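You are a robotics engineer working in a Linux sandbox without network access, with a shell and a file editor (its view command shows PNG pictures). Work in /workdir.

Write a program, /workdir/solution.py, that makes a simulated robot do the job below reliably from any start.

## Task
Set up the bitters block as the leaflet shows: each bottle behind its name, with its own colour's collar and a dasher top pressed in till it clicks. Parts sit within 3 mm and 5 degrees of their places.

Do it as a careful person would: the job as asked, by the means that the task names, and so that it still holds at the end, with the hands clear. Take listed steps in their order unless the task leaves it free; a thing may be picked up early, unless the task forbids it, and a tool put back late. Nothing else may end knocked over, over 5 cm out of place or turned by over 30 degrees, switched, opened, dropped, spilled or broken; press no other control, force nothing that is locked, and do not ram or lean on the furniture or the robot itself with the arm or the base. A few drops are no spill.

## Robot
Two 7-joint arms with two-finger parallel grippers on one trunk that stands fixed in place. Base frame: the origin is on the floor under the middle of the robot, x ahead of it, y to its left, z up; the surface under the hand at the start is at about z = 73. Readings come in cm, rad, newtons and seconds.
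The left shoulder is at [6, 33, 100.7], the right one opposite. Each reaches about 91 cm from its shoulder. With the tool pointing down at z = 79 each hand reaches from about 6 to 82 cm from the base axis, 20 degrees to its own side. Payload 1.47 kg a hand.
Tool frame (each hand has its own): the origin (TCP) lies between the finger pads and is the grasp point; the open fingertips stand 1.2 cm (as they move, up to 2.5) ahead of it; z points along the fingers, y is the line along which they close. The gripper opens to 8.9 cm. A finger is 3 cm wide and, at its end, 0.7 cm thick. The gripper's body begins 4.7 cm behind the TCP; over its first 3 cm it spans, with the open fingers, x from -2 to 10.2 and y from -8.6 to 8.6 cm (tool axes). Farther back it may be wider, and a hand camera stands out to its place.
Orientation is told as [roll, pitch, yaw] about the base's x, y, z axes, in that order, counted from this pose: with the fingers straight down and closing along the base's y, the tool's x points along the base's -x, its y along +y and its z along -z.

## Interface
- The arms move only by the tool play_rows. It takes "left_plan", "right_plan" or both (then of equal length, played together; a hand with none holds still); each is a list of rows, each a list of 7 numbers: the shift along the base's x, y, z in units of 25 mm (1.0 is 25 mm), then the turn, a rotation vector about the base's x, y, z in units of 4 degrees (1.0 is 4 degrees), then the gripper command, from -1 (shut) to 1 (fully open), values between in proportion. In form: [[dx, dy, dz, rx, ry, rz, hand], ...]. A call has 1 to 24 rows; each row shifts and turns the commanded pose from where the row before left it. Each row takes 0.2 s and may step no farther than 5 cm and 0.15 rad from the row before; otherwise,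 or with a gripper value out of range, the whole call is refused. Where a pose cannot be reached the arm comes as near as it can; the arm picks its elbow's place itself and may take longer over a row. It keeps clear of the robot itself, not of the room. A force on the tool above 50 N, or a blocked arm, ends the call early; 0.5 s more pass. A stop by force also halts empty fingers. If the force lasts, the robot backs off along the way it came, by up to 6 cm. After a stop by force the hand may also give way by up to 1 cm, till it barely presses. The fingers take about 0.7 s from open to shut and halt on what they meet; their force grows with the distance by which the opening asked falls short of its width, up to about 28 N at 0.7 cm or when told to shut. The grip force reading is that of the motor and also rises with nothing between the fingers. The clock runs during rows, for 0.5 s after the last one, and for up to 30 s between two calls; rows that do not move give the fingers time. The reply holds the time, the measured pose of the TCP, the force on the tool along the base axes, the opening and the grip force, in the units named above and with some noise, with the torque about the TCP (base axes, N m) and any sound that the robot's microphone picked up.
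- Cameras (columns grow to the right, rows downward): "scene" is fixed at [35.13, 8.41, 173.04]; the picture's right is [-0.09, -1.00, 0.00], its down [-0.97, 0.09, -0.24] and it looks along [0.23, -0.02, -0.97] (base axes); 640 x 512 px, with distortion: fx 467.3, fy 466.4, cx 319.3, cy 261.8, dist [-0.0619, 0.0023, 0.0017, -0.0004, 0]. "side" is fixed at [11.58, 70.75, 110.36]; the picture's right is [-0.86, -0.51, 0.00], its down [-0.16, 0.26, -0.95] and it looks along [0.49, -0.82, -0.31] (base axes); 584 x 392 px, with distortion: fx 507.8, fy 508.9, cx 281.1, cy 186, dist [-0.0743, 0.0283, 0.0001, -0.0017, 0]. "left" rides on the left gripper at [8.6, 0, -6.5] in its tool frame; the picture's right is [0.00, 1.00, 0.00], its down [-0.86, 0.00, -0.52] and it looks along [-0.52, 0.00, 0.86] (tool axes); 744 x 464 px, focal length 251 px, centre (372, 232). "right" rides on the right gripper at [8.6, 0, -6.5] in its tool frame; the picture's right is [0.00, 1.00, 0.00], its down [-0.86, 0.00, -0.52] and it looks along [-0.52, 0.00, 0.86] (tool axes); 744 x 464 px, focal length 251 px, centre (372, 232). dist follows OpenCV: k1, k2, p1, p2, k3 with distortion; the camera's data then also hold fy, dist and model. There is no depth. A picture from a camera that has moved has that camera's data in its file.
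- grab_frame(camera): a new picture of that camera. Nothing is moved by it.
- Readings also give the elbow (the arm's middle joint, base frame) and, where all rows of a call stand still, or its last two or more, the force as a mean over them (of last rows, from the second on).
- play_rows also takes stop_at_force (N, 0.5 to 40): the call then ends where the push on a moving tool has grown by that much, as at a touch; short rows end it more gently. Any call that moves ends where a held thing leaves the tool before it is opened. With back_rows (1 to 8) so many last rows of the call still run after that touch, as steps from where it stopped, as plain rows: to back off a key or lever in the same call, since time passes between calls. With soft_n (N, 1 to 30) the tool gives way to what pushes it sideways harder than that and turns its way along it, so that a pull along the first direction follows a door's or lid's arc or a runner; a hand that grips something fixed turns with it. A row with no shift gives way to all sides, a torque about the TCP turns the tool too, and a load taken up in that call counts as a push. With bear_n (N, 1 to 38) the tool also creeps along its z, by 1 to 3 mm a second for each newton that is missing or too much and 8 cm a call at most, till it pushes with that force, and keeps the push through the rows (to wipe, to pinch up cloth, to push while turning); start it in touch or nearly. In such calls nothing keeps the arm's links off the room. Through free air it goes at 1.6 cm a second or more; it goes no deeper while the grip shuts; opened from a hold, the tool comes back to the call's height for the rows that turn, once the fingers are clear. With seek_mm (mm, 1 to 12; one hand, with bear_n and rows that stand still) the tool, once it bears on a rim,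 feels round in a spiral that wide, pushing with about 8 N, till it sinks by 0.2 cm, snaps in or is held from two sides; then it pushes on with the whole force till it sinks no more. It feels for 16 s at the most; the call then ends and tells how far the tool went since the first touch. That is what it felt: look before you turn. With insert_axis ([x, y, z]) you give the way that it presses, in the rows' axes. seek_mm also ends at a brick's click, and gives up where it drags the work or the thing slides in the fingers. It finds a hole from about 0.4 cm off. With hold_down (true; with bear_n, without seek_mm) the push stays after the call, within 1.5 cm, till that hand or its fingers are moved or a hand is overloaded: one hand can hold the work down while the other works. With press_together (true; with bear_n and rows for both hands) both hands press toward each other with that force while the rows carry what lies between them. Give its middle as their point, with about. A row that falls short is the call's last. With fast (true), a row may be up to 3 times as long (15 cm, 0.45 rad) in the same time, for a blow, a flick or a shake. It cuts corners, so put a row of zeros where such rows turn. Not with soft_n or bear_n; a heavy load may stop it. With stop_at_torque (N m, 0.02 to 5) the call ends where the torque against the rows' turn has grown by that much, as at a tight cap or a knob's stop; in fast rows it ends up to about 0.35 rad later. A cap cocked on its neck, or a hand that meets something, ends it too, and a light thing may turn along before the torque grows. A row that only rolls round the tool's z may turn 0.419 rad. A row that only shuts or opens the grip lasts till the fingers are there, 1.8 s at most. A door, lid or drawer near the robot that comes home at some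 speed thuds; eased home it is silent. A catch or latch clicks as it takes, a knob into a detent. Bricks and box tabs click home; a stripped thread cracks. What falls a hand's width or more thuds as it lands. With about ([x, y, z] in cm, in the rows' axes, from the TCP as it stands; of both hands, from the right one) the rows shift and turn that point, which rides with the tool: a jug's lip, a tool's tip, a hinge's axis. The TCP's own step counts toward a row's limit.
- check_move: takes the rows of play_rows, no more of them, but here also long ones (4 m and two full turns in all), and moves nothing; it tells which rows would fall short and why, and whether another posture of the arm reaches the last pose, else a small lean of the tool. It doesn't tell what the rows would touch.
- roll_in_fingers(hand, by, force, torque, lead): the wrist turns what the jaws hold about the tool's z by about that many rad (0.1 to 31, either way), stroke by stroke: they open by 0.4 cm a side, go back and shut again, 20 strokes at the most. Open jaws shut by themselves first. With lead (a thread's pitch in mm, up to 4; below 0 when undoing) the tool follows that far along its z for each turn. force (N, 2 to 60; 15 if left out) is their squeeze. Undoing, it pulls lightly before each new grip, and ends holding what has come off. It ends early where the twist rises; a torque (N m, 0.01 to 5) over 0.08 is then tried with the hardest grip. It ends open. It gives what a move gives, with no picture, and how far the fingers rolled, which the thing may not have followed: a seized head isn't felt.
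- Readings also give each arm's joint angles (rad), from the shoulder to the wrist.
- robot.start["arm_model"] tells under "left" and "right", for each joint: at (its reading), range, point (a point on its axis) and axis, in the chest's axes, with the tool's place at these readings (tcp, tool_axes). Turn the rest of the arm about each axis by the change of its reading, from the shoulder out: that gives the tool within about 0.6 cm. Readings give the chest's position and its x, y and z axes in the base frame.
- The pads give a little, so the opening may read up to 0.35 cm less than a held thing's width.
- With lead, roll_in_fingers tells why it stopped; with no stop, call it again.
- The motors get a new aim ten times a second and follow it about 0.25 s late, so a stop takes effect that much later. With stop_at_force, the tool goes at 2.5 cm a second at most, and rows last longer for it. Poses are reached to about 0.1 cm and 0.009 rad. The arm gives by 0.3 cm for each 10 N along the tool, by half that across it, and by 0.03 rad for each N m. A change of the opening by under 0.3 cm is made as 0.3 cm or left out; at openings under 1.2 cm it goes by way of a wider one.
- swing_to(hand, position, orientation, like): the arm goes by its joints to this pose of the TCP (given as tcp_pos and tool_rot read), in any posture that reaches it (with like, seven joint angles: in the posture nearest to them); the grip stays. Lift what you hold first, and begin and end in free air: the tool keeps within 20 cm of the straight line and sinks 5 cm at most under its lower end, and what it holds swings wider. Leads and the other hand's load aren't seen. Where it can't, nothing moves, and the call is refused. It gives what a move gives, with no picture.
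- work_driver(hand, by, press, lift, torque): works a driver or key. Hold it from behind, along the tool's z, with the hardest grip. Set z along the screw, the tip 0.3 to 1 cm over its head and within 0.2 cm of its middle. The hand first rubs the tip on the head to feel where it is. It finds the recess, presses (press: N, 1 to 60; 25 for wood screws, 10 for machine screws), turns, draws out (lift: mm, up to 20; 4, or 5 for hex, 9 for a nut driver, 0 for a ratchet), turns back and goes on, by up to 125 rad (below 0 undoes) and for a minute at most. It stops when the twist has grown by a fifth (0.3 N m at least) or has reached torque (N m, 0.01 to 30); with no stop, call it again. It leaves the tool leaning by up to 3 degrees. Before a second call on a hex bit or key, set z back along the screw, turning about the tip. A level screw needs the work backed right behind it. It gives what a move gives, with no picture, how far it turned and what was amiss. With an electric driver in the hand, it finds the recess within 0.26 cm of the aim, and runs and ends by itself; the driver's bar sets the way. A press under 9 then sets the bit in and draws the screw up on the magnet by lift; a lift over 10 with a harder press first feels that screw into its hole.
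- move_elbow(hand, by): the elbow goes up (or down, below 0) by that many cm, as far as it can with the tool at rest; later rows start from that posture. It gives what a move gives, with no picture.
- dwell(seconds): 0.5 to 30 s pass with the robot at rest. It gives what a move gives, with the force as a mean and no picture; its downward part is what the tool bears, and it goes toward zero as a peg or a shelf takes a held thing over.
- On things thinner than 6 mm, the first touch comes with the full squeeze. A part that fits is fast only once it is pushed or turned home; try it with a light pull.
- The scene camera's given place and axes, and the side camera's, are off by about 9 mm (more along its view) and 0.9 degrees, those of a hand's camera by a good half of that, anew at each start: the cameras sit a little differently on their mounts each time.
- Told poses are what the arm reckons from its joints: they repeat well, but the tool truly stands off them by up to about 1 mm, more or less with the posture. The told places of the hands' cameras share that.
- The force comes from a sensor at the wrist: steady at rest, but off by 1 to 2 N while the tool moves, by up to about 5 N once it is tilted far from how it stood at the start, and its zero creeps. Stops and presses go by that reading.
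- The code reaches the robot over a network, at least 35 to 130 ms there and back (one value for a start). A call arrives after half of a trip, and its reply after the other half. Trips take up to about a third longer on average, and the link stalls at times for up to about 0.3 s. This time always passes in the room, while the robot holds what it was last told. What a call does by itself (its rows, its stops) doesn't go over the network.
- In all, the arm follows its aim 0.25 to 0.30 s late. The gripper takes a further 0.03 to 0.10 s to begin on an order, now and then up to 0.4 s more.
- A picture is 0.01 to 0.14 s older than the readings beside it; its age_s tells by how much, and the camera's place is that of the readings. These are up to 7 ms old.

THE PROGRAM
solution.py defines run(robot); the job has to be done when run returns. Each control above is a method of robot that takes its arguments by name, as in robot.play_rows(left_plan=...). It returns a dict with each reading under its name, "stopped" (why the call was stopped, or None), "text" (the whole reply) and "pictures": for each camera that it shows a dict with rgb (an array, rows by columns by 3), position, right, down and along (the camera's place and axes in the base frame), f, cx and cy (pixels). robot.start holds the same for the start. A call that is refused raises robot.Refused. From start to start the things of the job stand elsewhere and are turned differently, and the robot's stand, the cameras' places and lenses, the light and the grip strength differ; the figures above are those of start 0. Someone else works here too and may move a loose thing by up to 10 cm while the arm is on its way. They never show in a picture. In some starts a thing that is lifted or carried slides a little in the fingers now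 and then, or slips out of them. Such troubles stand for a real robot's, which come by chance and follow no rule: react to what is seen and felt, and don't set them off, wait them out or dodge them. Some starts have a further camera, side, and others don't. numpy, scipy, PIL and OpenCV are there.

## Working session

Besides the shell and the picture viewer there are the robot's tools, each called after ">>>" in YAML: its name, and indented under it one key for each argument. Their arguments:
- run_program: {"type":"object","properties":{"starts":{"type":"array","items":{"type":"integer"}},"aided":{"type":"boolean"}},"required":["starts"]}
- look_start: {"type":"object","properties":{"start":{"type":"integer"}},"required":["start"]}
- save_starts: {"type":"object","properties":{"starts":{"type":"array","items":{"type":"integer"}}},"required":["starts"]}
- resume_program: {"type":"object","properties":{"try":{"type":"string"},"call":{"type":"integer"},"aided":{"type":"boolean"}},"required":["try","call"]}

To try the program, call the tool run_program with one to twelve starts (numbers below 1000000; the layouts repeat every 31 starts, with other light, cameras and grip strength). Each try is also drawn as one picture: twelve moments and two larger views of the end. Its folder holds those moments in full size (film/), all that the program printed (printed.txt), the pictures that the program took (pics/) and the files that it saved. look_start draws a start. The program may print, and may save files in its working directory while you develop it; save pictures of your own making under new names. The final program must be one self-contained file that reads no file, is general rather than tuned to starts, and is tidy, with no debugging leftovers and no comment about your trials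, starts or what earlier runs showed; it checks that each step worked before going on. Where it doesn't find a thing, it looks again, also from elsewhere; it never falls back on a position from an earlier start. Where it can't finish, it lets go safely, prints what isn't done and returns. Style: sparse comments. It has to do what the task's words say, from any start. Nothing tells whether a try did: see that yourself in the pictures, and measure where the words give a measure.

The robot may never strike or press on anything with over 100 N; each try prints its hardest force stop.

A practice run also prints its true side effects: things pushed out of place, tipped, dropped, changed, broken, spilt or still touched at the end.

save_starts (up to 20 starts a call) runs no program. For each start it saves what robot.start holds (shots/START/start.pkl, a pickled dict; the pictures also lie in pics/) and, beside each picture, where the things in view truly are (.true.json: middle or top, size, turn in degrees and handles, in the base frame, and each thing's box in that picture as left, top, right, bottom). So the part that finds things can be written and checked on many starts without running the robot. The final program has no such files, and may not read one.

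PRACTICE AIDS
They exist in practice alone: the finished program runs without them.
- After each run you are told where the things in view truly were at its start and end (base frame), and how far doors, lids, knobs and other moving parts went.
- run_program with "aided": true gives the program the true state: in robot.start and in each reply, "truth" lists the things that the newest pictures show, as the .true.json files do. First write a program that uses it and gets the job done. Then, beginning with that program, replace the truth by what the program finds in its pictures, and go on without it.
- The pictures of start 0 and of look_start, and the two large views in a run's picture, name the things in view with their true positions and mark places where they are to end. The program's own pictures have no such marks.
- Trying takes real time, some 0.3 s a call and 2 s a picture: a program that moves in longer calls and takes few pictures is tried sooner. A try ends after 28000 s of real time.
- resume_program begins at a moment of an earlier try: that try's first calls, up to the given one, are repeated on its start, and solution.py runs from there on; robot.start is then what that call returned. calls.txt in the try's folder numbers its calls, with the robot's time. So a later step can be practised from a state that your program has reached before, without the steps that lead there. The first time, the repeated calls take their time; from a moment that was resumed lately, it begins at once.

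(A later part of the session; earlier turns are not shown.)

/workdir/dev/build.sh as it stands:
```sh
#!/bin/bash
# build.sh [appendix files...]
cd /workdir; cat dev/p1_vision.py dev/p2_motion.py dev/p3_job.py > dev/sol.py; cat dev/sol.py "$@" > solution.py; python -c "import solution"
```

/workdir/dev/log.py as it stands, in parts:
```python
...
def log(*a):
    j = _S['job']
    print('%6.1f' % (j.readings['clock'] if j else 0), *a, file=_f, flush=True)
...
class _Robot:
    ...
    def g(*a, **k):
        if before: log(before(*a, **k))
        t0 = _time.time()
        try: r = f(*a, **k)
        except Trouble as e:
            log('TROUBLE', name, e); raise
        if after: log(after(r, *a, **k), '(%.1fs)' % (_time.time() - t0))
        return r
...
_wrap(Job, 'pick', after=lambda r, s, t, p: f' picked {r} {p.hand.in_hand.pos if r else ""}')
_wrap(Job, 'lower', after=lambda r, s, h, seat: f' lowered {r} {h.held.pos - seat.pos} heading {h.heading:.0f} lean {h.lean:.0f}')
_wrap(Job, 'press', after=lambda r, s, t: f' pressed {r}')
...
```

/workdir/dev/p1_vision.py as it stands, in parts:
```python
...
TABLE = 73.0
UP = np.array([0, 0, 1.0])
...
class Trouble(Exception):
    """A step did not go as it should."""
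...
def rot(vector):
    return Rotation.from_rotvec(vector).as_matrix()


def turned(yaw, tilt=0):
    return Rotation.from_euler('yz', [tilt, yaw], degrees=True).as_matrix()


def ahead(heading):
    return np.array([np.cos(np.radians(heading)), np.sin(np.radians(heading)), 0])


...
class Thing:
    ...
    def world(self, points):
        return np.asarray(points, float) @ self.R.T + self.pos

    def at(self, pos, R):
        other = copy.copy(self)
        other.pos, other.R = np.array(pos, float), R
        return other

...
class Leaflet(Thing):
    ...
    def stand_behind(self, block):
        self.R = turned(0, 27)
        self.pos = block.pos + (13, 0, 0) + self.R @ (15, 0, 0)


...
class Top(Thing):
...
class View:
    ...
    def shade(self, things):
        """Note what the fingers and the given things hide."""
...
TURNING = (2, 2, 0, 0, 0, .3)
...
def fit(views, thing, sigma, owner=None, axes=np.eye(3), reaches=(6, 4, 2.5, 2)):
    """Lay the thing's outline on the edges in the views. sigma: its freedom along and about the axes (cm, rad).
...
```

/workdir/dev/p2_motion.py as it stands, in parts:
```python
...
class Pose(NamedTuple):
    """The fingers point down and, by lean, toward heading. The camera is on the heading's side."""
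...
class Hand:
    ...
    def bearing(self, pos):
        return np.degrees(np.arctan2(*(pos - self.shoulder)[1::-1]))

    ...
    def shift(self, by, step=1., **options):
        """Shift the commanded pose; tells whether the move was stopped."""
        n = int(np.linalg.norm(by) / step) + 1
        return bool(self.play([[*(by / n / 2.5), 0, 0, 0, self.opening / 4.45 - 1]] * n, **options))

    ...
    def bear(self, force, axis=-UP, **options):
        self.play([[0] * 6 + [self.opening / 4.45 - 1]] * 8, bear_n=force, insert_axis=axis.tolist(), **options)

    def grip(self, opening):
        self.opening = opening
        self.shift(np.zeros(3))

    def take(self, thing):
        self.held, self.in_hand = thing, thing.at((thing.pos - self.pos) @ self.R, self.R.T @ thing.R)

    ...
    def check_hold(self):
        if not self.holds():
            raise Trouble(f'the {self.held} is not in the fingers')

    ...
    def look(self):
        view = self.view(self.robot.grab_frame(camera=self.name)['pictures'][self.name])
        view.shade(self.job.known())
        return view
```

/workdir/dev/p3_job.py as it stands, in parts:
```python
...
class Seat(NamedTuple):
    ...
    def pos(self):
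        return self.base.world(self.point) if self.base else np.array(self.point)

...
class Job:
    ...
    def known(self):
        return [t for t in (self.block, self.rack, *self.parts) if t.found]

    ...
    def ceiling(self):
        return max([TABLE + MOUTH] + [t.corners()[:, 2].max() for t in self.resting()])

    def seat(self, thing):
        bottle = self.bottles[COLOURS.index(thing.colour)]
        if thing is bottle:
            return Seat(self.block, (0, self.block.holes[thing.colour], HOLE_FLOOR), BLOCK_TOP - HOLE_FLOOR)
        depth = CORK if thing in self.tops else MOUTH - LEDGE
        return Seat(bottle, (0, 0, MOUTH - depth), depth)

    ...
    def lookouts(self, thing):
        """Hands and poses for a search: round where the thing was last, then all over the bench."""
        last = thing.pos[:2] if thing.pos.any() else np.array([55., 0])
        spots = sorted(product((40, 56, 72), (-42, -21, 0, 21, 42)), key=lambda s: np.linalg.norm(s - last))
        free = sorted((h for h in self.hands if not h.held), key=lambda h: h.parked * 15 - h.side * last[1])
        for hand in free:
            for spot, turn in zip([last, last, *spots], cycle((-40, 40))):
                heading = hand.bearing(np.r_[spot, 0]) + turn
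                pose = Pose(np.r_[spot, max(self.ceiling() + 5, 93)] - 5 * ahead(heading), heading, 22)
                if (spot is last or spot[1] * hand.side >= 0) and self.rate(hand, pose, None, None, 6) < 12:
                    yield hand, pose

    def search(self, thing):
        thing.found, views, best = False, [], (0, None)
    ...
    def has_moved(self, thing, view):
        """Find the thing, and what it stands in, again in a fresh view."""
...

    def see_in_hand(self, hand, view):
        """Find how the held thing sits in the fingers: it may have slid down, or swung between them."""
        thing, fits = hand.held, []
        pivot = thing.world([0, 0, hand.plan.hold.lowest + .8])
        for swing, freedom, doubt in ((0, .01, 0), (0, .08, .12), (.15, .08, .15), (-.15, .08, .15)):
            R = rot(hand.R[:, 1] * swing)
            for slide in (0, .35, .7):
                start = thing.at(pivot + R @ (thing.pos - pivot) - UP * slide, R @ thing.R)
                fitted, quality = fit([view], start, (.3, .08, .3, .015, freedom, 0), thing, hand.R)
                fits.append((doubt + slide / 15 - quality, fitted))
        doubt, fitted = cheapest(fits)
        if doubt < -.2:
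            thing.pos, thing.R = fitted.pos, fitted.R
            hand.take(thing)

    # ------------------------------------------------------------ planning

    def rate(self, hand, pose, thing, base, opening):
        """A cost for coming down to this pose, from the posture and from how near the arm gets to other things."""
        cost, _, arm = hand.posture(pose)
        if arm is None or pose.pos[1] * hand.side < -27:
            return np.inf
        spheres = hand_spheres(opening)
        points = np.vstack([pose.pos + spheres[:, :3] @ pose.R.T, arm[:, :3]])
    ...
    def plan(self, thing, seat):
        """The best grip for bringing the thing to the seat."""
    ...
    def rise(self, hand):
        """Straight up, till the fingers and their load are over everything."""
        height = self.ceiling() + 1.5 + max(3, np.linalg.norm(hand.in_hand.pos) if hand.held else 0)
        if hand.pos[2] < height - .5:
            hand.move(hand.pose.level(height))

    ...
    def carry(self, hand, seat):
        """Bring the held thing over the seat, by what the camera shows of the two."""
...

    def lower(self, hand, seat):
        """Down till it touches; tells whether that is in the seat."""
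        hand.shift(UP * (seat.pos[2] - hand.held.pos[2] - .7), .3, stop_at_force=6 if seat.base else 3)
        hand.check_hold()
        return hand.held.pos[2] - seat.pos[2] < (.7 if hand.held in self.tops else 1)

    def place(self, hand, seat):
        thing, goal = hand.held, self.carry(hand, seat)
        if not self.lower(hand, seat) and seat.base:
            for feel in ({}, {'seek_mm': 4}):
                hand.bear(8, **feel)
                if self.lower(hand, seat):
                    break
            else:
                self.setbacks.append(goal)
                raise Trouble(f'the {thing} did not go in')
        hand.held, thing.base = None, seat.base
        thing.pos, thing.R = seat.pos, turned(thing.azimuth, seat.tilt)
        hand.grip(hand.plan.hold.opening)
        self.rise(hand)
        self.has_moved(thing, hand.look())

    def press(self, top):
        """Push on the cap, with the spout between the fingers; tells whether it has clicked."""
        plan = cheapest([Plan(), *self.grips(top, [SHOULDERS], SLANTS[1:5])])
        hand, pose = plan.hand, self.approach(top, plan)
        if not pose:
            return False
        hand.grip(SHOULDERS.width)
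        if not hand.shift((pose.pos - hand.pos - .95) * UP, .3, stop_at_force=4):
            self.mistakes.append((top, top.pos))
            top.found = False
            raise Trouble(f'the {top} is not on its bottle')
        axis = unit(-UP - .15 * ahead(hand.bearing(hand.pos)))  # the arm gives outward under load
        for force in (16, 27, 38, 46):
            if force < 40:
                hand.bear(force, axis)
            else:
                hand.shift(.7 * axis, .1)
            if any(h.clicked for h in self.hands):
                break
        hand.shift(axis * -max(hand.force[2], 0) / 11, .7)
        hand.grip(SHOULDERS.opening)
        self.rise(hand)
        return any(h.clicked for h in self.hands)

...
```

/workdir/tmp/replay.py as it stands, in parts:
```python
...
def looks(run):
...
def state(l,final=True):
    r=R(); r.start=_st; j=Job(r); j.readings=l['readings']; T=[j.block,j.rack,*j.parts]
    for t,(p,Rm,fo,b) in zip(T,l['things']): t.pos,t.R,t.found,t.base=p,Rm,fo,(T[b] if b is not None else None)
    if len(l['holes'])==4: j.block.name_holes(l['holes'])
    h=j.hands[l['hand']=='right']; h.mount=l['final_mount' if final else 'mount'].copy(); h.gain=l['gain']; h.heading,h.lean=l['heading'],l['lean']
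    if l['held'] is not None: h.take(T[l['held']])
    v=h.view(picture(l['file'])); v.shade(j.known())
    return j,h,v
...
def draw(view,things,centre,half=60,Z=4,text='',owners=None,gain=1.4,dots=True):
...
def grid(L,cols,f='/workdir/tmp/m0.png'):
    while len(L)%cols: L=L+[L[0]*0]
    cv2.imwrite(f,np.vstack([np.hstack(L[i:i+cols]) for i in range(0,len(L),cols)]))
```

```bash
cd /workdir; python - <<'E'
def sub(f,a,b):
    s=open(f).read(); assert s.count(a)==1,(f,a,s.count(a)); open(f,'w').write(s.replace(a,b))
p1,p2,p3='dev/p1_vision.py','dev/p2_motion.py','dev/p3_job.py'
s=open(p3).read()
a=s.index("    def see_in_hand(self"); b=s.index("    # ------------------------------------------------------------ planning")
s=s[:a]+'''    def see_in_hand(self, hand, view):
        """Find how the held thing sits in the fingers. It may have slid down; more than that has to be plain to see."""
        thing, best = hand.held.at(hand.held.pos, hand.held.R), -.1
        pivot = thing.world([0, 0, hand.plan.hold.lowest + .8])
        for sigma, axes, swings in (((0, 0, .3, 0, 0, 0), np.eye(3), [0]), ((.3, .08, .3, .015, .01, 0), hand.R, [0]),
                                    ((.3, .08, .3, .015, .08, 0), hand.R, [0, .15, -.15])):
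            fits = []
            for R, slide in product([rot(hand.R[:, 1] * swing) for swing in swings], (0, .35, .7)):
                start = thing.at(pivot + R @ (thing.pos - pivot) - UP * slide, R @ thing.R)
                fitted, quality = fit([view], start, sigma, hand.held, axes)
                fits.append((quality - slide / 15, fitted))
            quality, fitted = max(fits, key=lambda f: f[0])
            if quality > best + .3:
                hand.held.pos, hand.held.R = fitted.pos, fitted.R
            best = max(best, quality)
        hand.take(hand.held)

'''+s[b:]
a=s.index("    def lower(self"); b=s.index("    def press(self")
s=s[:a]+'''    def lower(self, hand, seat):
        """Down till it touches; tells how far over the seat that is."""
        hand.shift(UP * (seat.pos[2] - hand.held.pos[2] - .7), .3, stop_at_force=6 if seat.base else 3)
        hand.check_hold()
        return hand.held.pos[2] - seat.pos[2]

    def place(self, hand, seat):
        thing, goal = hand.held, self.carry(hand, seat)
        gaps, ways_in = [self.lower(hand, seat)], [{}, {'seek_mm': 4}]
        while seat.base and gaps[-1] > min(seat.depth / 2, 1):
            if not ways_in:
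                self.setbacks.append(goal)
                raise Trouble(f'the {thing} did not go in')
            hand.bear(8, **ways_in.pop(0))
            gaps.append(self.lower(hand, seat))
        hand.held, thing.base = None, seat.base
        thing.pos, thing.R = seat.pos, turned(thing.azimuth, seat.tilt)
        hand.grip(hand.plan.hold.opening)
        self.rise(hand)
        self.has_moved(thing, hand.look())
        thing.found = abs(gaps[0]) < .45  # what did not go in cleanly gets a closer look

'''+s[b:]
open(p3,'w').write(s)
sub('dev/log.py',"f' lowered {r} ","f' lowered {r:.2f} ")
E
dev/build.sh dev/log.py; rm -f log.txt looks.pkl
cd tmp; cat > d2.py <<'E'
from replay import *
out=[]
for run,ks in (('015_start18',(10,11,12,34,45,114)),('015_start0',(10,11))):
  L=looks(run)
  for k in ks:
    l=L[k]; j,h,v=state(l); j.leaflet.stand_behind(j.block)
    tr=[x for x in l['truth'] if x['name']=='dasher top' and x['tilt']>30]
    if not tr: continue
    t=j.tops[3]; t.found=False; v.shade(j.known()); c=np.array(tr[0]['centre'])
    for tilt,hh in Top.lying[::2]:
        G=[]
        for az in range(0,360,20):
            R=turned(az,tilt); g=t.at(np.r_[(c-R[:,2]*2.1)[:2],TABLE+hh],R); g.base=None
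            G.append(fit([v],g,TURNING,t))
        f,q=max(G,key=lambda g:g[1])
        out.append(draw(v,[f],c,40,3.5,f'{k} tilt {tilt} q {q:.2f}',[t]))
grid(out,4)
E
python d2.py
```

```text
(no output)
```

View /workdir/tmp/m0.png

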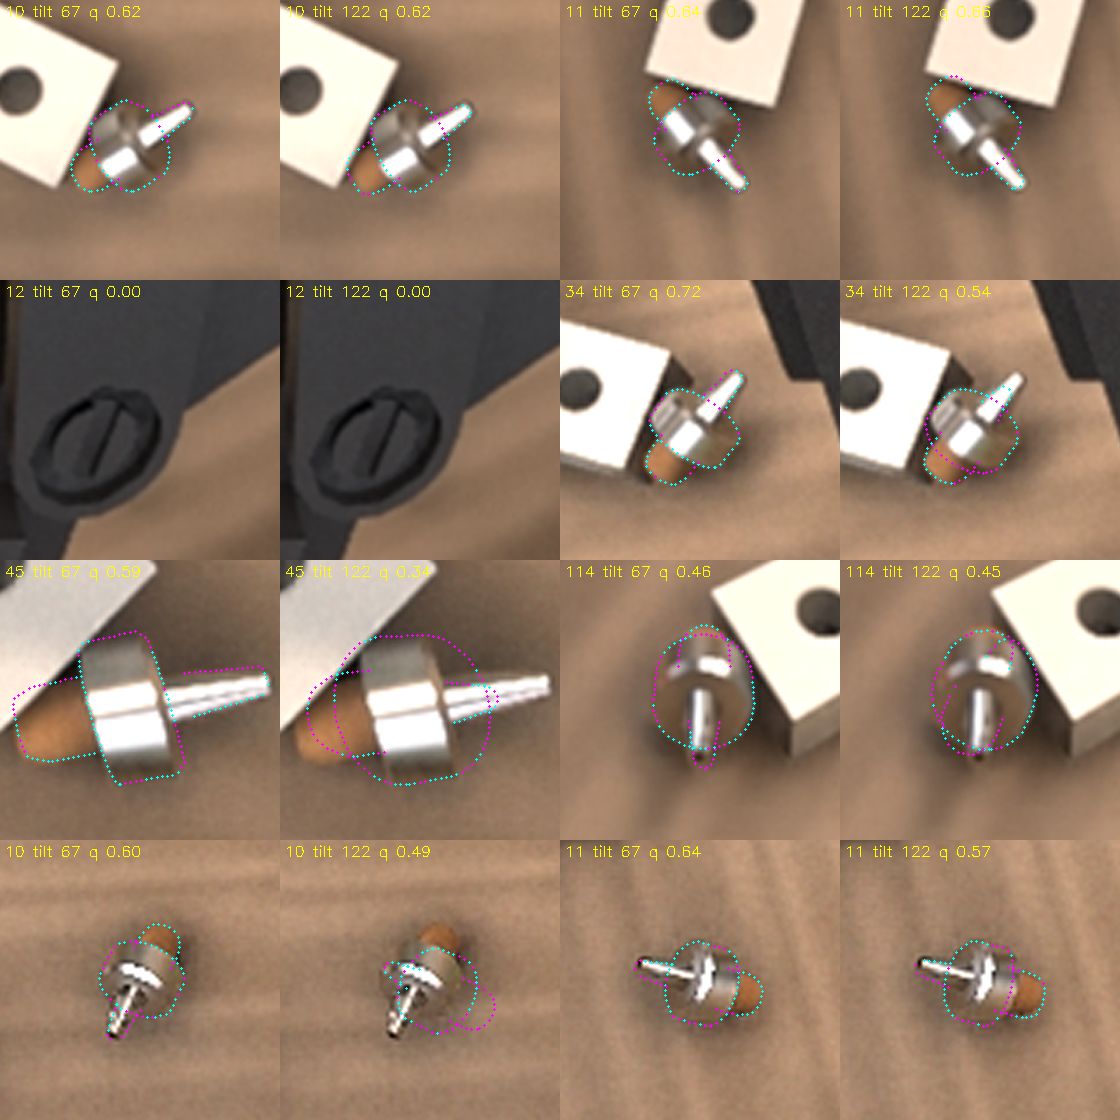

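```bash
cd /workdir; python - <<'E'
def sub(f,a,b):
    s=open(f).read(); assert s.count(a)==1,(f,a,s.count(a)); open(f,'w').write(s.replace(a,b))
p1,p2,p3='dev/p1_vision.py','dev/p2_motion.py','dev/p3_job.py'
sub(p3,"""        for hand in free:
            for spot, turn in zip([last, last, *spots], cycle((-40, 40))):
                heading = hand.bearing(np.r_[spot, 0]) + turn
                pose = Pose(np.r_[spot, max(self.ceiling() + 5, 93)] - 5 * ahead(heading), heading, 22)
                if (spot is last or spot[1] * hand.side >= 0) and self.rate(hand, pose, None, None, 6) < 12:
                    yield hand, pose
""","""        for hand in free:
            own = [last + (-3, 7), last + (-3, -7), last + (6, 0)] + [s for s in spots if s[1] * hand.side >= 0]
            for spot, turn in zip(own, cycle((-40, 40))):
                heading = hand.bearing(np.r_[spot, 0]) + turn
                pose = Pose(np.r_[spot, max(self.ceiling() + 5, 93)] - 5 * ahead(heading), heading, 22)
                if self.rate(hand, pose, None, None, 6) < 12:
                    yield hand, pose
""")
E
dev/build.sh dev/log.py; rm -f log.txt looks.pkl
```

```text
(no output)
```

>>> run_program:
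  starts: [0,18,16,21,22,24,25,26,27,28,29,30]
  aided: true

```text
start 0: the program ran to its end; ended at 491 s after 287 calls; force stops 0; side effects: none; picture: runs/016_start0/film.png
truly, at the start (base frame, cm): bitters block middle [65.4, -1.2, 75.0], turned -81.0 degrees; red dasher bottle middle [59.4, -25.6, 78.7], turned -93.0 degrees; red collar middle [42.4, 3.4, 73.6], turned -107.0 degrees; orange dasher bottle middle [69.4, 23.9, 78.7], turned -91.0 degrees; orange collar middle [49.7, 22.3, 73.6], turned -101.0 degrees; green dasher bottle middle [58.0, 21.6, 78.7], turned -29.0 degrees; green collar middle [47.6, 8.2, 73.6], turned 7.0 degrees; blue dasher bottle middle [67.1, -24.1, 78.7], turned -17.0 degrees; blue collar middle [55.2, 14.2, 73.6], turned -122.0 degrees; dasher top middle [50.3, -1.7, 74.4], turned 152.0 degrees; dasher top middle [51.3, -15.0, 75.7], turned -103.0 degrees; dasher top middle [50.2, -19.7, 75.7], turned -103.0 degrees; dasher top middle [49.1, -24.3, 75.7], turned -103.0 degrees; dasher drying rack middle [50.8, -17.3, 74.0], turned -103.0 degrees; tree arm middle [51.7, -38.4, 73.8], turned -88.0 degrees; tree arm middle [60.1, -38.3, 73.8], turned -93.0 degrees
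truly, at the end (base frame, cm): bitters block middle [65.4, -1.2, 75.0], turned -81.0 degrees; red dasher bottle middle [63.8, 9.7, 80.1], turned -140.0 degrees; red collar middle [63.8, 9.7, 83.6], turned -64.0 degrees; orange dasher bottle middle [64.9, 2.4, 80.1], turned -121.0 degrees; orange collar middle [64.9, 2.5, 83.6], turned -85.0 degrees; green dasher bottle middle [66.0, -4.9, 80.1], turned -89.0 degrees; green collar middle [66.0, -4.8, 83.6], turned 46.0 degrees; blue dasher bottle middle [67.1, -12.2, 80.1], turned -60.0 degrees; blue collar middle [67.2, -12.1, 83.6], turned -135.0 degrees; dasher top middle [67.1, -12.2, 86.5], turned -163.0 degrees; dasher top middle [63.8, 9.7, 86.5], turned -165.0 degrees; dasher top middle [64.9, 2.4, 86.5], turned -152.0 degrees; dasher top middle [66.0, -4.9, 86.5], turned -57.0 degrees; tree arm middle [51.7, -38.4, 73.8], turned -88.0 degrees; tree arm middle [60.1, -38.3, 73.8], turned -93.0 degrees; tree arm middle [51.4, -54.2, 73.8], turned -91.0 degrees
The bitters block is set up.

start 18: the program ran to its end; ended at 556 s after 303 calls; force stops 0; side effects: none; picture: runs/016_start18/film.png
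truly, at the start (base frame, cm): bitters block middle [68.1, 3.4, 75.0], turned -84.0 degrees; red dasher bottle middle [61.7, -19.2, 78.7], turned 99.0 degrees; red collar middle [47.6, 5.8, 73.6], turned -14.0 degrees; orange dasher bottle middle [78.1, 28.2, 78.7], turned -97.0 degrees; orange collar middle [57.2, 27.0, 73.6], turned -73.0 degrees; green dasher bottle middle [64.6, 26.9, 78.7], turned -75.0 degrees; green collar middle [53.1, 11.9, 73.6], turned -111.0 degrees; blue dasher bottle middle [69.3, -19.3, 78.7], turned -15.0 degrees; blue collar middle [47.3, 16.4, 73.6], turned -72.0 degrees; dasher top middle [56.4, -1.5, 74.4], turned -34.0 degrees; dasher top middle [52.0, -8.9, 75.7], turned -122.0 degrees; dasher top middle [49.5, -13.0, 75.7], turned -122.0 degrees; dasher top middle [47.0, -17.1, 75.7], turned -122.0 degrees; dasher drying rack middle [50.8, -11.0, 74.0], turned -122.0 degrees; tree arm middle [56.7, -33.3, 73.8], turned -88.0 degrees; tree arm middle [65.1, -33.3, 73.8], turned -93.0 degrees
truly, at the end (base frame, cm): bitters block middle [68.1, 3.4, 75.0], turned -84.0 degrees; red dasher bottle middle [66.9, 14.5, 80.1], turned 175.0 degrees; red collar middle [67.0, 14.4, 83.6], turned 46.0 degrees; orange dasher bottle middle [67.8, 7.1, 80.1], turned -113.0 degrees; orange collar middle [67.9, 7.0, 83.6], turned -149.0 degrees; green dasher bottle middle [68.5, -0.3, 80.1], turned -139.0 degrees; green collar middle [68.5, -0.3, 83.6], turned -62.0 degrees; blue dasher bottle middle [69.3, -7.6, 80.1], turned 9.0 degrees; blue collar middle [69.2, -7.6, 83.6], turned -63.0 degrees; dasher top middle [69.3, -7.6, 86.5], turned 36.0 degrees; dasher top middle [66.9, 14.5, 86.5], turned -168.0 degrees; dasher top middle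 [67.8, 7.1, 86.5], turned -44.0 degrees; dasher top middle [68.5, -0.3, 86.5], turned -66.0 degrees; tree arm middle [56.4, -49.2, 73.8], turned -91.0 degrees; tree arm middle [56.7, -33.3, 73.8], turned -88.0 degrees; tree arm middle [65.6, -49.1, 73.8], turned -87.0 degrees
Trouble: the blue top is not in the fingers.
The bitters block is set up.

start 16: the program ran to its end; ended at 487 s after 280 calls; force stops 0; side effects: none; picture: runs/016_start16/film.png
truly, at the start (base frame, cm): bitters block middle [62.8, -7.2, 75.0], turned -81.0 degrees; red dasher bottle middle [60.7, -32.0, 78.7], turned -98.0 degrees; red collar middle [46.2, 3.3, 73.6], turned -100.0 degrees; orange dasher bottle middle [66.5, 17.2, 78.7], turned -92.0 degrees; orange collar middle [50.1, 16.2, 73.6], turned -15.0 degrees; green dasher bottle middle [59.1, 15.4, 78.7], turned -10.0 degrees; green collar middle [52.6, 3.7, 73.6], turned -105.0 degrees; blue dasher bottle middle [68.0, -28.5, 78.7], turned -15.0 degrees; blue collar middle [52.4, -1.8, 73.6], turned -88.0 degrees; dasher top middle [49.4, -11.0, 75.7], turned -84.0 degrees; dasher top middle [50.0, -15.8, 75.7], turned -84.0 degrees; dasher top middle [50.5, -20.6, 75.7], turned -84.0 degrees; dasher top middle [51.1, -25.3, 75.7], turned -84.0 degrees; dasher drying rack middle [50.2, -18.2, 74.0], turned -84.0 degrees; tree arm middle [51.7, -43.4, 73.8], turned -88.0 degrees; tree arm middle [60.1, -43.3, 73.8], turned -93.0 degrees
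truly, at the end (base frame, cm): bitters block middle [62.8, -7.2, 75.0], turned -81.0 degrees; red dasher bottle middle [61.0, 3.8, 80.1], turned -98.0 degrees; red collar middle [61.0, 3.8, 83.6], turned -38.0 degrees; orange dasher bottle middle [62.2, -3.5, 80.1], turned -151.0 degrees; orange collar middle [62.2, -3.5, 83.6], turned -106.0 degrees; green dasher bottle middle [63.4, -10.8, 80.1], turned 21.0 degrees; green collar middle [63.5, -10.9, 83.6], turned -136.0 degrees; blue dasher bottle middle [64.6, -18.1, 80.1], turned -1.0 degrees; blue collar middle [64.5, -18.1, 83.6], turned -150.0 degrees; dasher top middle [61.0, 3.8, 86.5], turned -8.0 degrees; dasher top middle [62.2, -3.5, 86.5], turned -23.0 degrees; dasher top middle [63.4, -10.8, 86.5], turned -39.0 degrees; dasher top middle [64.6, -18.1, 86.5], turned -56.0 degrees; tree arm middle [51.7, -43.4, 73.8], turned -88.0 degrees; tree arm middle [60.1, -43.3, 73.8], turned -93.0 degrees; tree arm middle [51.4, -59.2, 73.8], turned -91.0 degrees
The bitters block is set up.

start 21: the program ran to its end; ended at 473 s after 282 calls; force stops 0; side effects: none; picture: runs/016_start21/film.png
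truly, at the start (base frame, cm): bitters block middle [66.1, 9.6, 75.0], turned -68.0 degrees; red dasher bottle middle [61.2, -17.4, 78.7], turned -124.0 degrees; red collar middle [49.9, 19.1, 73.6], turned -101.0 degrees; orange dasher bottle middle [67.3, 34.3, 78.7], turned -57.0 degrees; orange collar middle [39.2, 27.2, 73.6], turned -53.0 degrees; green dasher bottle middle [58.5, 34.7, 78.7], turned -78.0 degrees; green collar middle [52.5, 2.6, 73.6], turned -72.0 degrees; blue dasher bottle middle [72.8, -14.8, 78.7], turned -47.0 degrees; blue collar middle [43.3, 20.6, 73.6], turned -68.0 degrees; dasher top middle [42.0, 10.7, 75.7], turned -83.0 degrees; dasher top middle [42.6, 5.9, 75.7], turned -83.0 degrees; dasher top middle [43.1, 1.2, 75.7], turned -83.0 degrees; dasher top middle [43.7, -3.6, 75.7], turned -83.0 degrees; dasher drying rack middle [42.8, 3.5, 74.0], turned -83.0 degrees; tree arm middle [51.7, -28.4, 73.8], turned -88.0 degrees; tree arm middle [60.1, -28.3, 73.8], turned -93.0 degrees
truly, at the end (base frame, cm): bitters block middle [66.1, 9.6, 75.0], turned -68.0 degrees; red dasher bottle middle [61.9, 19.9, 80.1], turned -138.0 degrees; red collar middle [61.9, 19.9, 83.6], turned -56.0 degrees; orange dasher bottle middle [64.7, 13.0, 80.1], turned -76.0 degrees; orange collar middle [64.7, 13.0, 83.6], turned -126.0 degrees; green dasher bottle middle [67.5, 6.2, 80.1], turned -140.0 degrees; green collar middle [67.5, 6.1, 83.6], turned -139.0 degrees; blue dasher bottle middle [70.4, -0.6, 80.1], turned -35.0 degrees; blue collar middle [70.3, -0.6, 83.6], turned -46.0 degrees; dasher top middle [61.9, 19.9, 86.5], turned -144.0 degrees; dasher top middle [64.7, 13.0, 86.5], turned -143.0 degrees; dasher top middle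 [67.5, 6.2, 86.5], turned -159.0 degrees; dasher top middle [70.4, -0.6, 86.5], turned -158.0 degrees; tree arm middle [51.4, -44.2, 73.8], turned -91.0 degrees; tree arm middle [60.6, -44.1, 73.8], turned -87.0 degrees; tree arm middle [51.7, -28.4, 73.8], turned -88.0 degrees
The bitters block is set up.

start 22: the program ran to its end; ended at 461 s after 266 calls; force stops 0; side effects: none; picture: runs/016_start22/film.png
truly, at the start (base frame, cm): bitters block middle [71.2, -2.6, 75.0], turned -97.0 degrees; red dasher bottle middle [52.4, -17.8, 78.7], turned 141.0 degrees; red collar middle [52.9, 10.4, 73.6], turned 40.0 degrees; orange dasher bottle middle [73.4, 23.8, 78.7], turned -102.0 degrees; orange collar middle [43.1, 16.8, 73.6], turned -85.0 degrees; green dasher bottle middle [63.9, 22.3, 78.7], turned -50.0 degrees; green collar middle [56.7, -8.5, 73.6], turned -82.0 degrees; blue dasher bottle middle [63.6, -23.5, 78.7], turned 5.0 degrees; blue collar middle [58.2, 12.2, 73.6], turned -83.0 degrees; dasher top middle [48.2, 3.9, 75.7], turned -93.0 degrees; dasher top middle [47.9, -0.9, 75.7], turned -93.0 degrees; dasher top middle [47.6, -5.7, 75.7], turned -93.0 degrees; dasher top middle [47.4, -10.5, 75.7], turned -93.0 degrees; dasher drying rack middle [47.8, -3.3, 74.0], turned -93.0 degrees; tree arm middle [56.7, -38.3, 73.8], turned -88.0 degrees; tree arm middle [65.1, -38.3, 73.8], turned -93.0 degrees
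truly, at the end (base frame, cm): bitters block middle [71.2, -2.7, 75.0], turned -97.0 degrees; red dasher bottle middle [72.5, 8.4, 80.1], turned 171.0 degrees; red collar middle [72.6, 8.3, 83.6], turned -5.0 degrees; orange dasher bottle middle [71.7, 1.1, 80.1], turned -131.0 degrees; orange collar middle [71.7, 1.1, 83.6], turned -171.0 degrees; green dasher bottle middle [70.8, -6.3, 80.1], turned -110.0 degrees; green collar middle [70.8, -6.3, 83.6], turned -37.0 degrees; blue dasher bottle middle [69.9, -13.7, 80.1], turned -9.0 degrees; blue collar middle [70.0, -13.7, 83.6], turned -127.0 degrees; dasher top middle [72.5, 8.4, 86.5], turned -14.0 degrees; dasher top middle [71.7, 1.1, 86.5], turned -30.0 degrees; dasher top middle [70.8, -6.3, 86.5], turned -33.0 degrees; dasher top middle [69.9, -13.7, 86.5], turned -129.0 degrees; tree arm middle [56.7, -38.3, 73.8], turned -88.0 degrees; tree arm middle [56.4, -54.2, 73.8], turned -91.0 degrees; tree arm middle [65.1, -38.3, 73.8], turned -93.0 degrees
The bitters block is set up.

start 24: the program ran to its end; ended at 480 s after 273 calls; force stops 0; side effects: none; picture: runs/016_start24/film.png
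truly, at the start (base frame, cm): bitters block middle [66.0, -1.4, 75.0], turned -90.0 degrees; red dasher bottle middle [63.9, -24.4, 78.7], turned -90.0 degrees; red collar middle [49.3, 7.0, 73.6], turned -102.0 degrees; orange dasher bottle middle [72.8, 19.9, 78.7], turned -61.0 degrees; orange collar middle [56.8, 23.4, 73.6], turned -94.0 degrees; green dasher bottle middle [64.2, 25.0, 78.7], turned -68.0 degrees; green collar middle [57.0, 5.9, 73.6], turned 52.0 degrees; blue dasher bottle middle [74.7, -23.9, 78.7], turned -8.0 degrees; blue collar middle [51.2, 13.4, 73.6], turned -121.0 degrees; dasher top middle [54.9, -11.6, 75.7], turned -85.0 degrees; dasher top middle [55.3, -16.3, 75.7], turned -85.0 degrees; dasher top middle [55.7, -21.1, 75.7], turned -85.0 degrees; dasher top middle [56.1, -25.9, 75.7], turned -85.0 degrees; tree arm middle [56.7, -38.4, 73.8], turned -88.0 degrees; tree arm middle [65.0, -38.4, 73.8], turned -93.0 degrees; dasher drying rack middle [55.5, -18.7, 74.0], turned -85.0 degrees
truly, at the end (base frame, cm): bitters block middle [66.0, -1.4, 75.0], turned -90.0 degrees; red dasher bottle middle [66.0, 9.7, 80.1], turned -104.0 degrees; red collar middle [66.0, 9.6, 83.6], turned -56.0 degrees; orange dasher bottle middle [66.0, 2.3, 80.1], turned -90.0 degrees; orange collar middle [66.0, 2.3, 83.6], turned -54.0 degrees; green dasher bottle middle [66.1, -5.2, 80.1], turned -57.0 degrees; green collar middle [66.1, -5.2, 83.6], turned 125.0 degrees; blue dasher bottle middle [66.2, -12.5, 80.1], turned 36.0 degrees; blue collar middle [66.1, -12.5, 83.6], turned -166.0 degrees; dasher top middle [66.0, 9.7, 86.5], turned -133.0 degrees; dasher top middle [66.0, 2.3, 86.5], turned -130.0 degrees; dasher top middle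 [66.1, -5.2, 86.5], turned -137.0 degrees; dasher top middle [66.2, -12.5, 86.5], turned -131.0 degrees; tree arm middle [56.7, -38.4, 73.8], turned -88.0 degrees; tree arm middle [56.4, -54.2, 73.8], turned -91.0 degrees; tree arm middle [65.0, -38.4, 73.8], turned -93.0 degrees
The bitters block is set up.

start 25: the program ran to its end; ended at 505 s after 285 calls; force stops 0; side effects: none; picture: runs/016_start25/film.png
truly, at the start (base frame, cm): bitters block middle [70.0, 8.9, 75.0], turned -91.0 degrees; red dasher bottle middle [65.5, -15.1, 78.7], turned -85.0 degrees; red collar middle [51.9, 11.1, 73.6], turned -92.0 degrees; orange dasher bottle middle [74.2, 32.7, 78.7], turned -84.0 degrees; orange collar middle [60.6, 23.3, 73.6], turned -113.0 degrees; green dasher bottle middle [62.8, 33.1, 78.7], turned -47.0 degrees; green collar middle [57.4, 12.2, 73.6], turned -106.0 degrees; blue dasher bottle middle [73.6, -15.5, 78.7], turned -118.0 degrees; blue collar middle [46.3, 16.0, 73.6], turned -104.0 degrees; dasher top middle [52.3, 2.0, 75.7], turned -83.0 degrees; dasher top middle [52.9, -2.8, 75.7], turned -83.0 degrees; dasher top middle [53.5, -7.5, 75.7], turned -83.0 degrees; dasher top middle [54.1, -12.3, 75.7], turned -83.0 degrees; dasher drying rack middle [53.2, -5.2, 74.0], turned -83.0 degrees; tree arm middle [56.7, -28.3, 73.8], turned -88.0 degrees; tree arm middle [65.1, -28.3, 73.8], turned -93.0 degrees
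truly, at the end (base frame, cm): bitters block middle [70.1, 8.9, 75.0], turned -90.0 degrees; red dasher bottle middle [70.2, 20.0, 80.1], turned -86.0 degrees; red collar middle [70.3, 19.9, 83.6], turned -155.0 degrees; orange dasher bottle middle [70.2, 12.6, 80.1], turned -98.0 degrees; orange collar middle [70.3, 12.5, 83.6], turned -172.0 degrees; green dasher bottle middle [70.2, 5.2, 80.1], turned -120.0 degrees; green collar middle [70.2, 5.3, 83.6], turned -62.0 degrees; blue dasher bottle middle [70.1, -2.3, 80.1], turned -104.0 degrees; blue collar middle [70.2, -2.2, 83.6], turned -105.0 degrees; dasher top middle [70.2, 20.0, 86.5], turned -10.0 degrees; dasher top middle [70.2, 12.6, 86.5], turned -7.0 degrees; dasher top middle [70.2, 5.2, 86.5], turned -38.0 degrees; dasher top middle [70.1, -2.3, 86.5], turned -113.0 degrees; tree arm middle [56.4, -44.2, 73.8], turned -91.0 degrees; tree arm middle [56.7, -28.3, 73.8], turned -88.0 degrees; tree arm middle [65.6, -44.1, 73.8], turned -87.0 degrees
The bitters block is set up.

start 26: the program ran to its end; ended at 511 s after 292 calls; force stops 0; side effects: none; picture: runs/016_start26/film.png
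truly, at the start (base frame, cm): bitters block middle [66.1, -6.4, 75.0], turned -90.0 degrees; red dasher bottle middle [55.0, -21.3, 78.7], turned -21.0 degrees; red collar middle [54.7, 10.7, 73.6], turned -91.0 degrees; orange dasher bottle middle [68.1, 16.8, 78.7], turned -79.0 degrees; orange collar middle [48.6, 18.0, 73.6], turned 68.0 degrees; green dasher bottle middle [57.7, 18.7, 78.7], turned -34.0 degrees; green collar middle [54.2, -7.4, 73.6], turned -116.0 degrees; blue dasher bottle middle [61.4, -29.1, 78.7], turned 3.0 degrees; blue collar middle [43.7, 3.4, 73.6], turned 114.0 degrees; dasher top middle [46.2, -9.5, 75.7], turned -102.0 degrees; dasher top middle [45.3, -14.2, 75.7], turned -102.0 degrees; dasher top middle [44.3, -18.9, 75.7], turned -102.0 degrees; dasher top middle [43.3, -23.6, 75.7], turned -102.0 degrees; dasher drying rack middle [44.8, -16.5, 74.0], turned -102.0 degrees; tree arm middle [51.7, -43.4, 73.8], turned -88.0 degrees; tree arm middle [60.1, -43.3, 73.8], turned -93.0 degrees
truly, at the end (base frame, cm): bitters block middle [66.1, -6.4, 75.0], turned -90.0 degrees; red dasher bottle middle [66.2, 4.7, 80.1], turned -49.0 degrees; red collar middle [66.1, 4.7, 83.6], turned -60.0 degrees; orange dasher bottle middle [66.1, -2.7, 80.1], turned -122.0 degrees; orange collar middle [66.1, -2.7, 83.6], turned -38.0 degrees; green dasher bottle middle [66.0, -10.1, 80.1], turned -110.0 degrees; green collar middle [66.0, -10.1, 83.6], turned -86.0 degrees; blue dasher bottle middle [66.1, -17.6, 80.1], turned -57.0 degrees; blue collar middle [66.0, -17.5, 83.6], turned -6.0 degrees; dasher top middle [66.2, 4.7, 86.5], turned -163.0 degrees; dasher top middle [66.1, -2.7, 86.5], turned -26.0 degrees; dasher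 top middle [66.0, -10.1, 86.5], turned -26.0 degrees; dasher top middle [66.1, -17.6, 86.5], turned -117.0 degrees; tree arm middle [51.7, -43.4, 73.8], turned -88.0 degrees; tree arm middle [60.1, -43.3, 73.8], turned -93.0 degrees; tree arm middle [51.4, -59.2, 73.8], turned -91.0 degrees
Trouble: the orange collar did not go in.
The bitters block is set up.

start 27: the program ran to its end; ended at 476 s after 280 calls; force stops 0; side effects: none; picture: runs/016_start27/film.png
truly, at the start (base frame, cm): bitters block middle [66.6, 8.3, 75.0], turned -86.0 degrees; red dasher bottle middle [60.5, -13.3, 78.7], turned 78.0 degrees; red collar middle [43.7, 12.8, 73.6], turned -64.0 degrees; orange dasher bottle middle [70.5, 31.0, 78.7], turned -174.0 degrees; orange collar middle [42.0, 22.4, 73.6], turned -112.0 degrees; green dasher bottle middle [60.0, 32.1, 78.7], turned 33.0 degrees; green collar middle [51.4, 13.8, 73.6], turned -104.0 degrees; blue dasher bottle middle [71.0, -13.4, 78.7], turned 23.0 degrees; blue collar middle [55.4, 23.4, 73.6], turned -59.0 degrees; dasher top middle [52.3, 0.3, 75.7], turned -87.0 degrees; dasher top middle [52.5, -4.5, 75.7], turned -87.0 degrees; dasher top middle [52.8, -9.3, 75.7], turned -87.0 degrees; dasher top middle [53.0, -14.0, 75.7], turned -87.0 degrees; dasher drying rack middle [52.7, -6.9, 74.0], turned -87.0 degrees; tree arm middle [51.7, -28.4, 73.8], turned -88.0 degrees
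truly, at the end (base frame, cm): bitters block middle [66.6, 8.3, 75.0], turned -86.0 degrees; red dasher bottle middle [65.9, 19.4, 80.1], turned 78.0 degrees; red collar middle [65.9, 19.4, 83.6], turned -125.0 degrees; orange dasher bottle middle [66.4, 12.0, 80.1], turned 171.0 degrees; orange collar middle [66.4, 12.0, 83.6], turned 174.0 degrees; green dasher bottle middle [66.8, 4.6, 80.1], turned 47.0 degrees; green collar middle [66.8, 4.6, 83.6], turned -79.0 degrees; blue dasher bottle middle [67.4, -2.7, 80.1], turned 23.0 degrees; blue collar middle [67.4, -2.7, 83.6], turned -75.0 degrees; dasher top middle [65.9, 19.4, 86.5], turned -26.0 degrees; dasher top middle [66.4, 12.0, 86.5], turned -11.0 degrees; dasher top middle [66.8, 4.6, 86.5], turned -24.0 degrees; dasher top middle [67.4, -2.7, 86.5], turned -100.0 degrees; tree arm middle [51.4, -44.2, 73.8], turned -91.0 degrees; tree arm middle [60.6, -44.2, 73.8], turned -87.0 degrees; tree arm middle [51.7, -28.4, 73.8], turned -88.0 degrees
The bitters block is set up.

start 28: the program ran to its end; ended at 491 s after 288 calls; force stops 0; side effects: none; picture: runs/016_start28/film.png
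truly, at the start (base frame, cm): bitters block middle [65.1, -4.8, 75.0], turned -103.0 degrees; red dasher bottle middle [59.6, -28.2, 78.7], turned -101.0 degrees; red collar middle [42.1, -2.8, 73.6], turned -66.0 degrees; orange dasher bottle middle [67.0, 19.1, 78.7], turned -57.0 degrees; orange collar middle [60.1, 25.1, 73.6], turned -90.0 degrees; green dasher bottle middle [58.6, 18.2, 78.7], turned -25.0 degrees; green collar middle [48.4, 4.3, 73.6], turned -98.0 degrees; blue dasher bottle middle [70.5, -30.4, 78.7], turned -163.0 degrees; blue collar middle [40.8, 4.6, 73.6], turned -97.0 degrees; dasher top middle [50.3, -14.1, 75.7], turned -91.0 degrees; dasher top middle [50.3, -18.9, 75.7], turned -91.0 degrees; dasher top middle [50.2, -23.7, 75.7], turned -91.0 degrees; dasher top middle [50.1, -28.5, 75.7], turned -91.0 degrees; dasher drying rack middle [50.2, -21.3, 74.0], turned -91.0 degrees; tree arm middle [51.7, -43.4, 73.8], turned -88.0 degrees; tree arm middle [60.1, -43.3, 73.8], turned -93.0 degrees
truly, at the end (base frame, cm): bitters block middle [65.1, -4.8, 75.0], turned -103.0 degrees; red dasher bottle middle [67.7, 6.0, 80.1], turned -39.0 degrees; red collar middle [67.7, 6.1, 83.6], turned -142.0 degrees; orange dasher bottle middle [66.1, -1.2, 80.1], turned -103.0 degrees; orange collar middle [66.1, -1.2, 83.6], turned -173.0 degrees; green dasher bottle middle [64.3, -8.4, 80.1], turned 6.0 degrees; green collar middle [64.4, -8.4, 83.6], turned -159.0 degrees; blue dasher bottle middle [62.6, -15.6, 80.1], turned 153.0 degrees; blue collar middle [62.7, -15.7, 83.6], turned -23.0 degrees; dasher top middle [67.7, 6.0, 86.5], turned -29.0 degrees; dasher top middle [66.1, -1.2, 86.5], turned -31.0 degrees; dasher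 top middle [64.3, -8.4, 86.5], turned -42.0 degrees; dasher top middle [62.6, -15.6, 86.5], turned 11.0 degrees; tree arm middle [51.7, -43.4, 73.8], turned -88.0 degrees; tree arm middle [60.1, -43.3, 73.8], turned -93.0 degrees; tree arm middle [51.4, -59.2, 73.8], turned -91.0 degrees
The bitters block is set up.

start 29: the program ran to its end; ended at 471 s after 270 calls; force stops 0; side effects: none; picture: runs/016_start29/film.png
truly, at the start (base frame, cm): bitters block middle [62.1, -6.1, 75.0], turned -85.0 degrees; red dasher bottle middle [55.7, -32.7, 78.7], turned 75.0 degrees; red collar middle [44.8, 4.3, 73.6], turned -99.0 degrees; orange dasher bottle middle [68.6, 15.5, 78.7], turned -53.0 degrees; orange collar middle [40.3, 9.5, 73.6], turned -91.0 degrees; green dasher bottle middle [58.4, 20.1, 78.7], turned -37.0 degrees; green collar middle [45.6, -1.8, 73.6], turned -85.0 degrees; blue dasher bottle middle [66.8, -30.4, 78.7], turned 92.0 degrees; blue collar middle [52.2, 12.0, 73.6], turned -82.0 degrees; dasher top middle [47.5, -9.6, 75.7], turned -82.0 degrees; dasher top middle [48.2, -14.4, 75.7], turned -82.0 degrees; dasher top middle [48.8, -19.1, 75.7], turned -82.0 degrees; dasher top middle [49.5, -23.9, 75.7], turned -82.0 degrees; dasher drying rack middle [48.5, -16.8, 74.0], turned -82.0 degrees; tree arm middle [51.7, -43.4, 73.8], turned -88.0 degrees; tree arm middle [60.1, -43.3, 73.8], turned -93.0 degrees
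truly, at the end (base frame, cm): bitters block middle [62.1, -6.1, 75.0], turned -85.0 degrees; red dasher bottle middle [61.1, 4.9, 80.1], turned 134.0 degrees; red collar middle [61.2, 4.9, 83.6], turned -160.0 degrees; orange dasher bottle middle [61.9, -2.5, 80.1], turned -53.0 degrees; orange collar middle [61.9, -2.4, 83.6], turned 163.0 degrees; green dasher bottle middle [62.4, -9.9, 80.1], turned -98.0 degrees; green collar middle [62.4, -9.9, 83.6], turned 159.0 degrees; blue dasher bottle middle [63.2, -17.2, 80.1], turned 106.0 degrees; blue collar middle [63.1, -17.3, 83.6], turned -89.0 degrees; dasher top middle [61.1, 4.9, 86.5], turned -143.0 degrees; dasher top middle [61.9, -2.5, 86.5], turned -143.0 degrees; dasher top middle [62.4, -9.9, 86.5], turned -23.0 degrees; dasher top middle [63.2, -17.2, 86.5], turned -37.0 degrees; tree arm middle [51.7, -43.4, 73.8], turned -88.0 degrees; tree arm middle [60.1, -43.3, 73.8], turned -93.0 degrees; tree arm middle [51.4, -59.2, 73.8], turned -91.0 degrees
The bitters block is set up.

start 30: the program ran to its end; ended at 513 s after 297 calls; force stops 0; side effects: none; picture: runs/016_start30/film.png
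truly, at the start (base frame, cm): bitters block middle [68.5, 10.3, 75.0], turned -86.0 degrees; red dasher bottle middle [67.4, -13.4, 78.7], turned -86.0 degrees; red collar middle [48.7, 13.8, 73.6], turned -108.0 degrees; orange dasher bottle middle [72.1, 31.0, 78.7], turned -56.0 degrees; orange collar middle [46.0, 26.0, 73.6], turned -62.0 degrees; green dasher bottle middle [64.2, 36.4, 78.7], turned -44.0 degrees; green collar middle [55.3, 20.4, 73.6], turned 44.0 degrees; blue dasher bottle middle [74.3, -12.0, 78.7], turned -171.0 degrees; blue collar middle [59.4, 29.6, 73.6], turned 9.0 degrees; dasher top middle [48.1, 5.3, 75.7], turned -83.0 degrees; dasher top middle [48.7, 0.6, 75.7], turned -83.0 degrees; dasher top middle [49.2, -4.2, 75.7], turned -83.0 degrees; dasher top middle [49.8, -9.0, 75.7], turned -83.0 degrees; dasher drying rack middle [49.0, -1.8, 74.0], turned -83.0 degrees; tree arm middle [56.7, -28.3, 73.8], turned -88.0 degrees; tree arm middle [65.1, -28.3, 73.8], turned -93.0 degrees
truly, at the end (base frame, cm): bitters block middle [68.5, 10.3, 75.0], turned -86.0 degrees; red dasher bottle middle [67.9, 21.4, 80.1], turned -25.0 degrees; red collar middle [67.9, 21.4, 83.6], turned -3.0 degrees; orange dasher bottle middle [68.2, 13.9, 80.1], turned -73.0 degrees; orange collar middle [68.2, 13.9, 83.6], turned -17.0 degrees; green dasher bottle middle [68.7, 6.5, 80.1], turned -118.0 degrees; green collar middle [68.7, 6.6, 83.6], turned 76.0 degrees; blue dasher bottle middle [69.3, -0.9, 80.1], turned -153.0 degrees; blue collar middle [69.2, -0.9, 83.6], turned 40.0 degrees; dasher top middle [67.9, 21.4, 86.5], turned 10.0 degrees; dasher top middle [68.2, 13.9, 86.5], turned -10.0 degrees; dasher top middle [68.7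, 6.5, 86.5], turned -21.0 degrees; dasher top middle [69.3, -0.9, 86.5], turned -21.0 degrees; tree arm middle [56.4, -44.2, 73.8], turned -91.0 degrees; tree arm middle [56.7, -28.3, 73.8], turned -88.0 degrees; tree arm middle [65.6, -44.1, 73.8], turned -87.0 degrees
The bitters block is set up.
```

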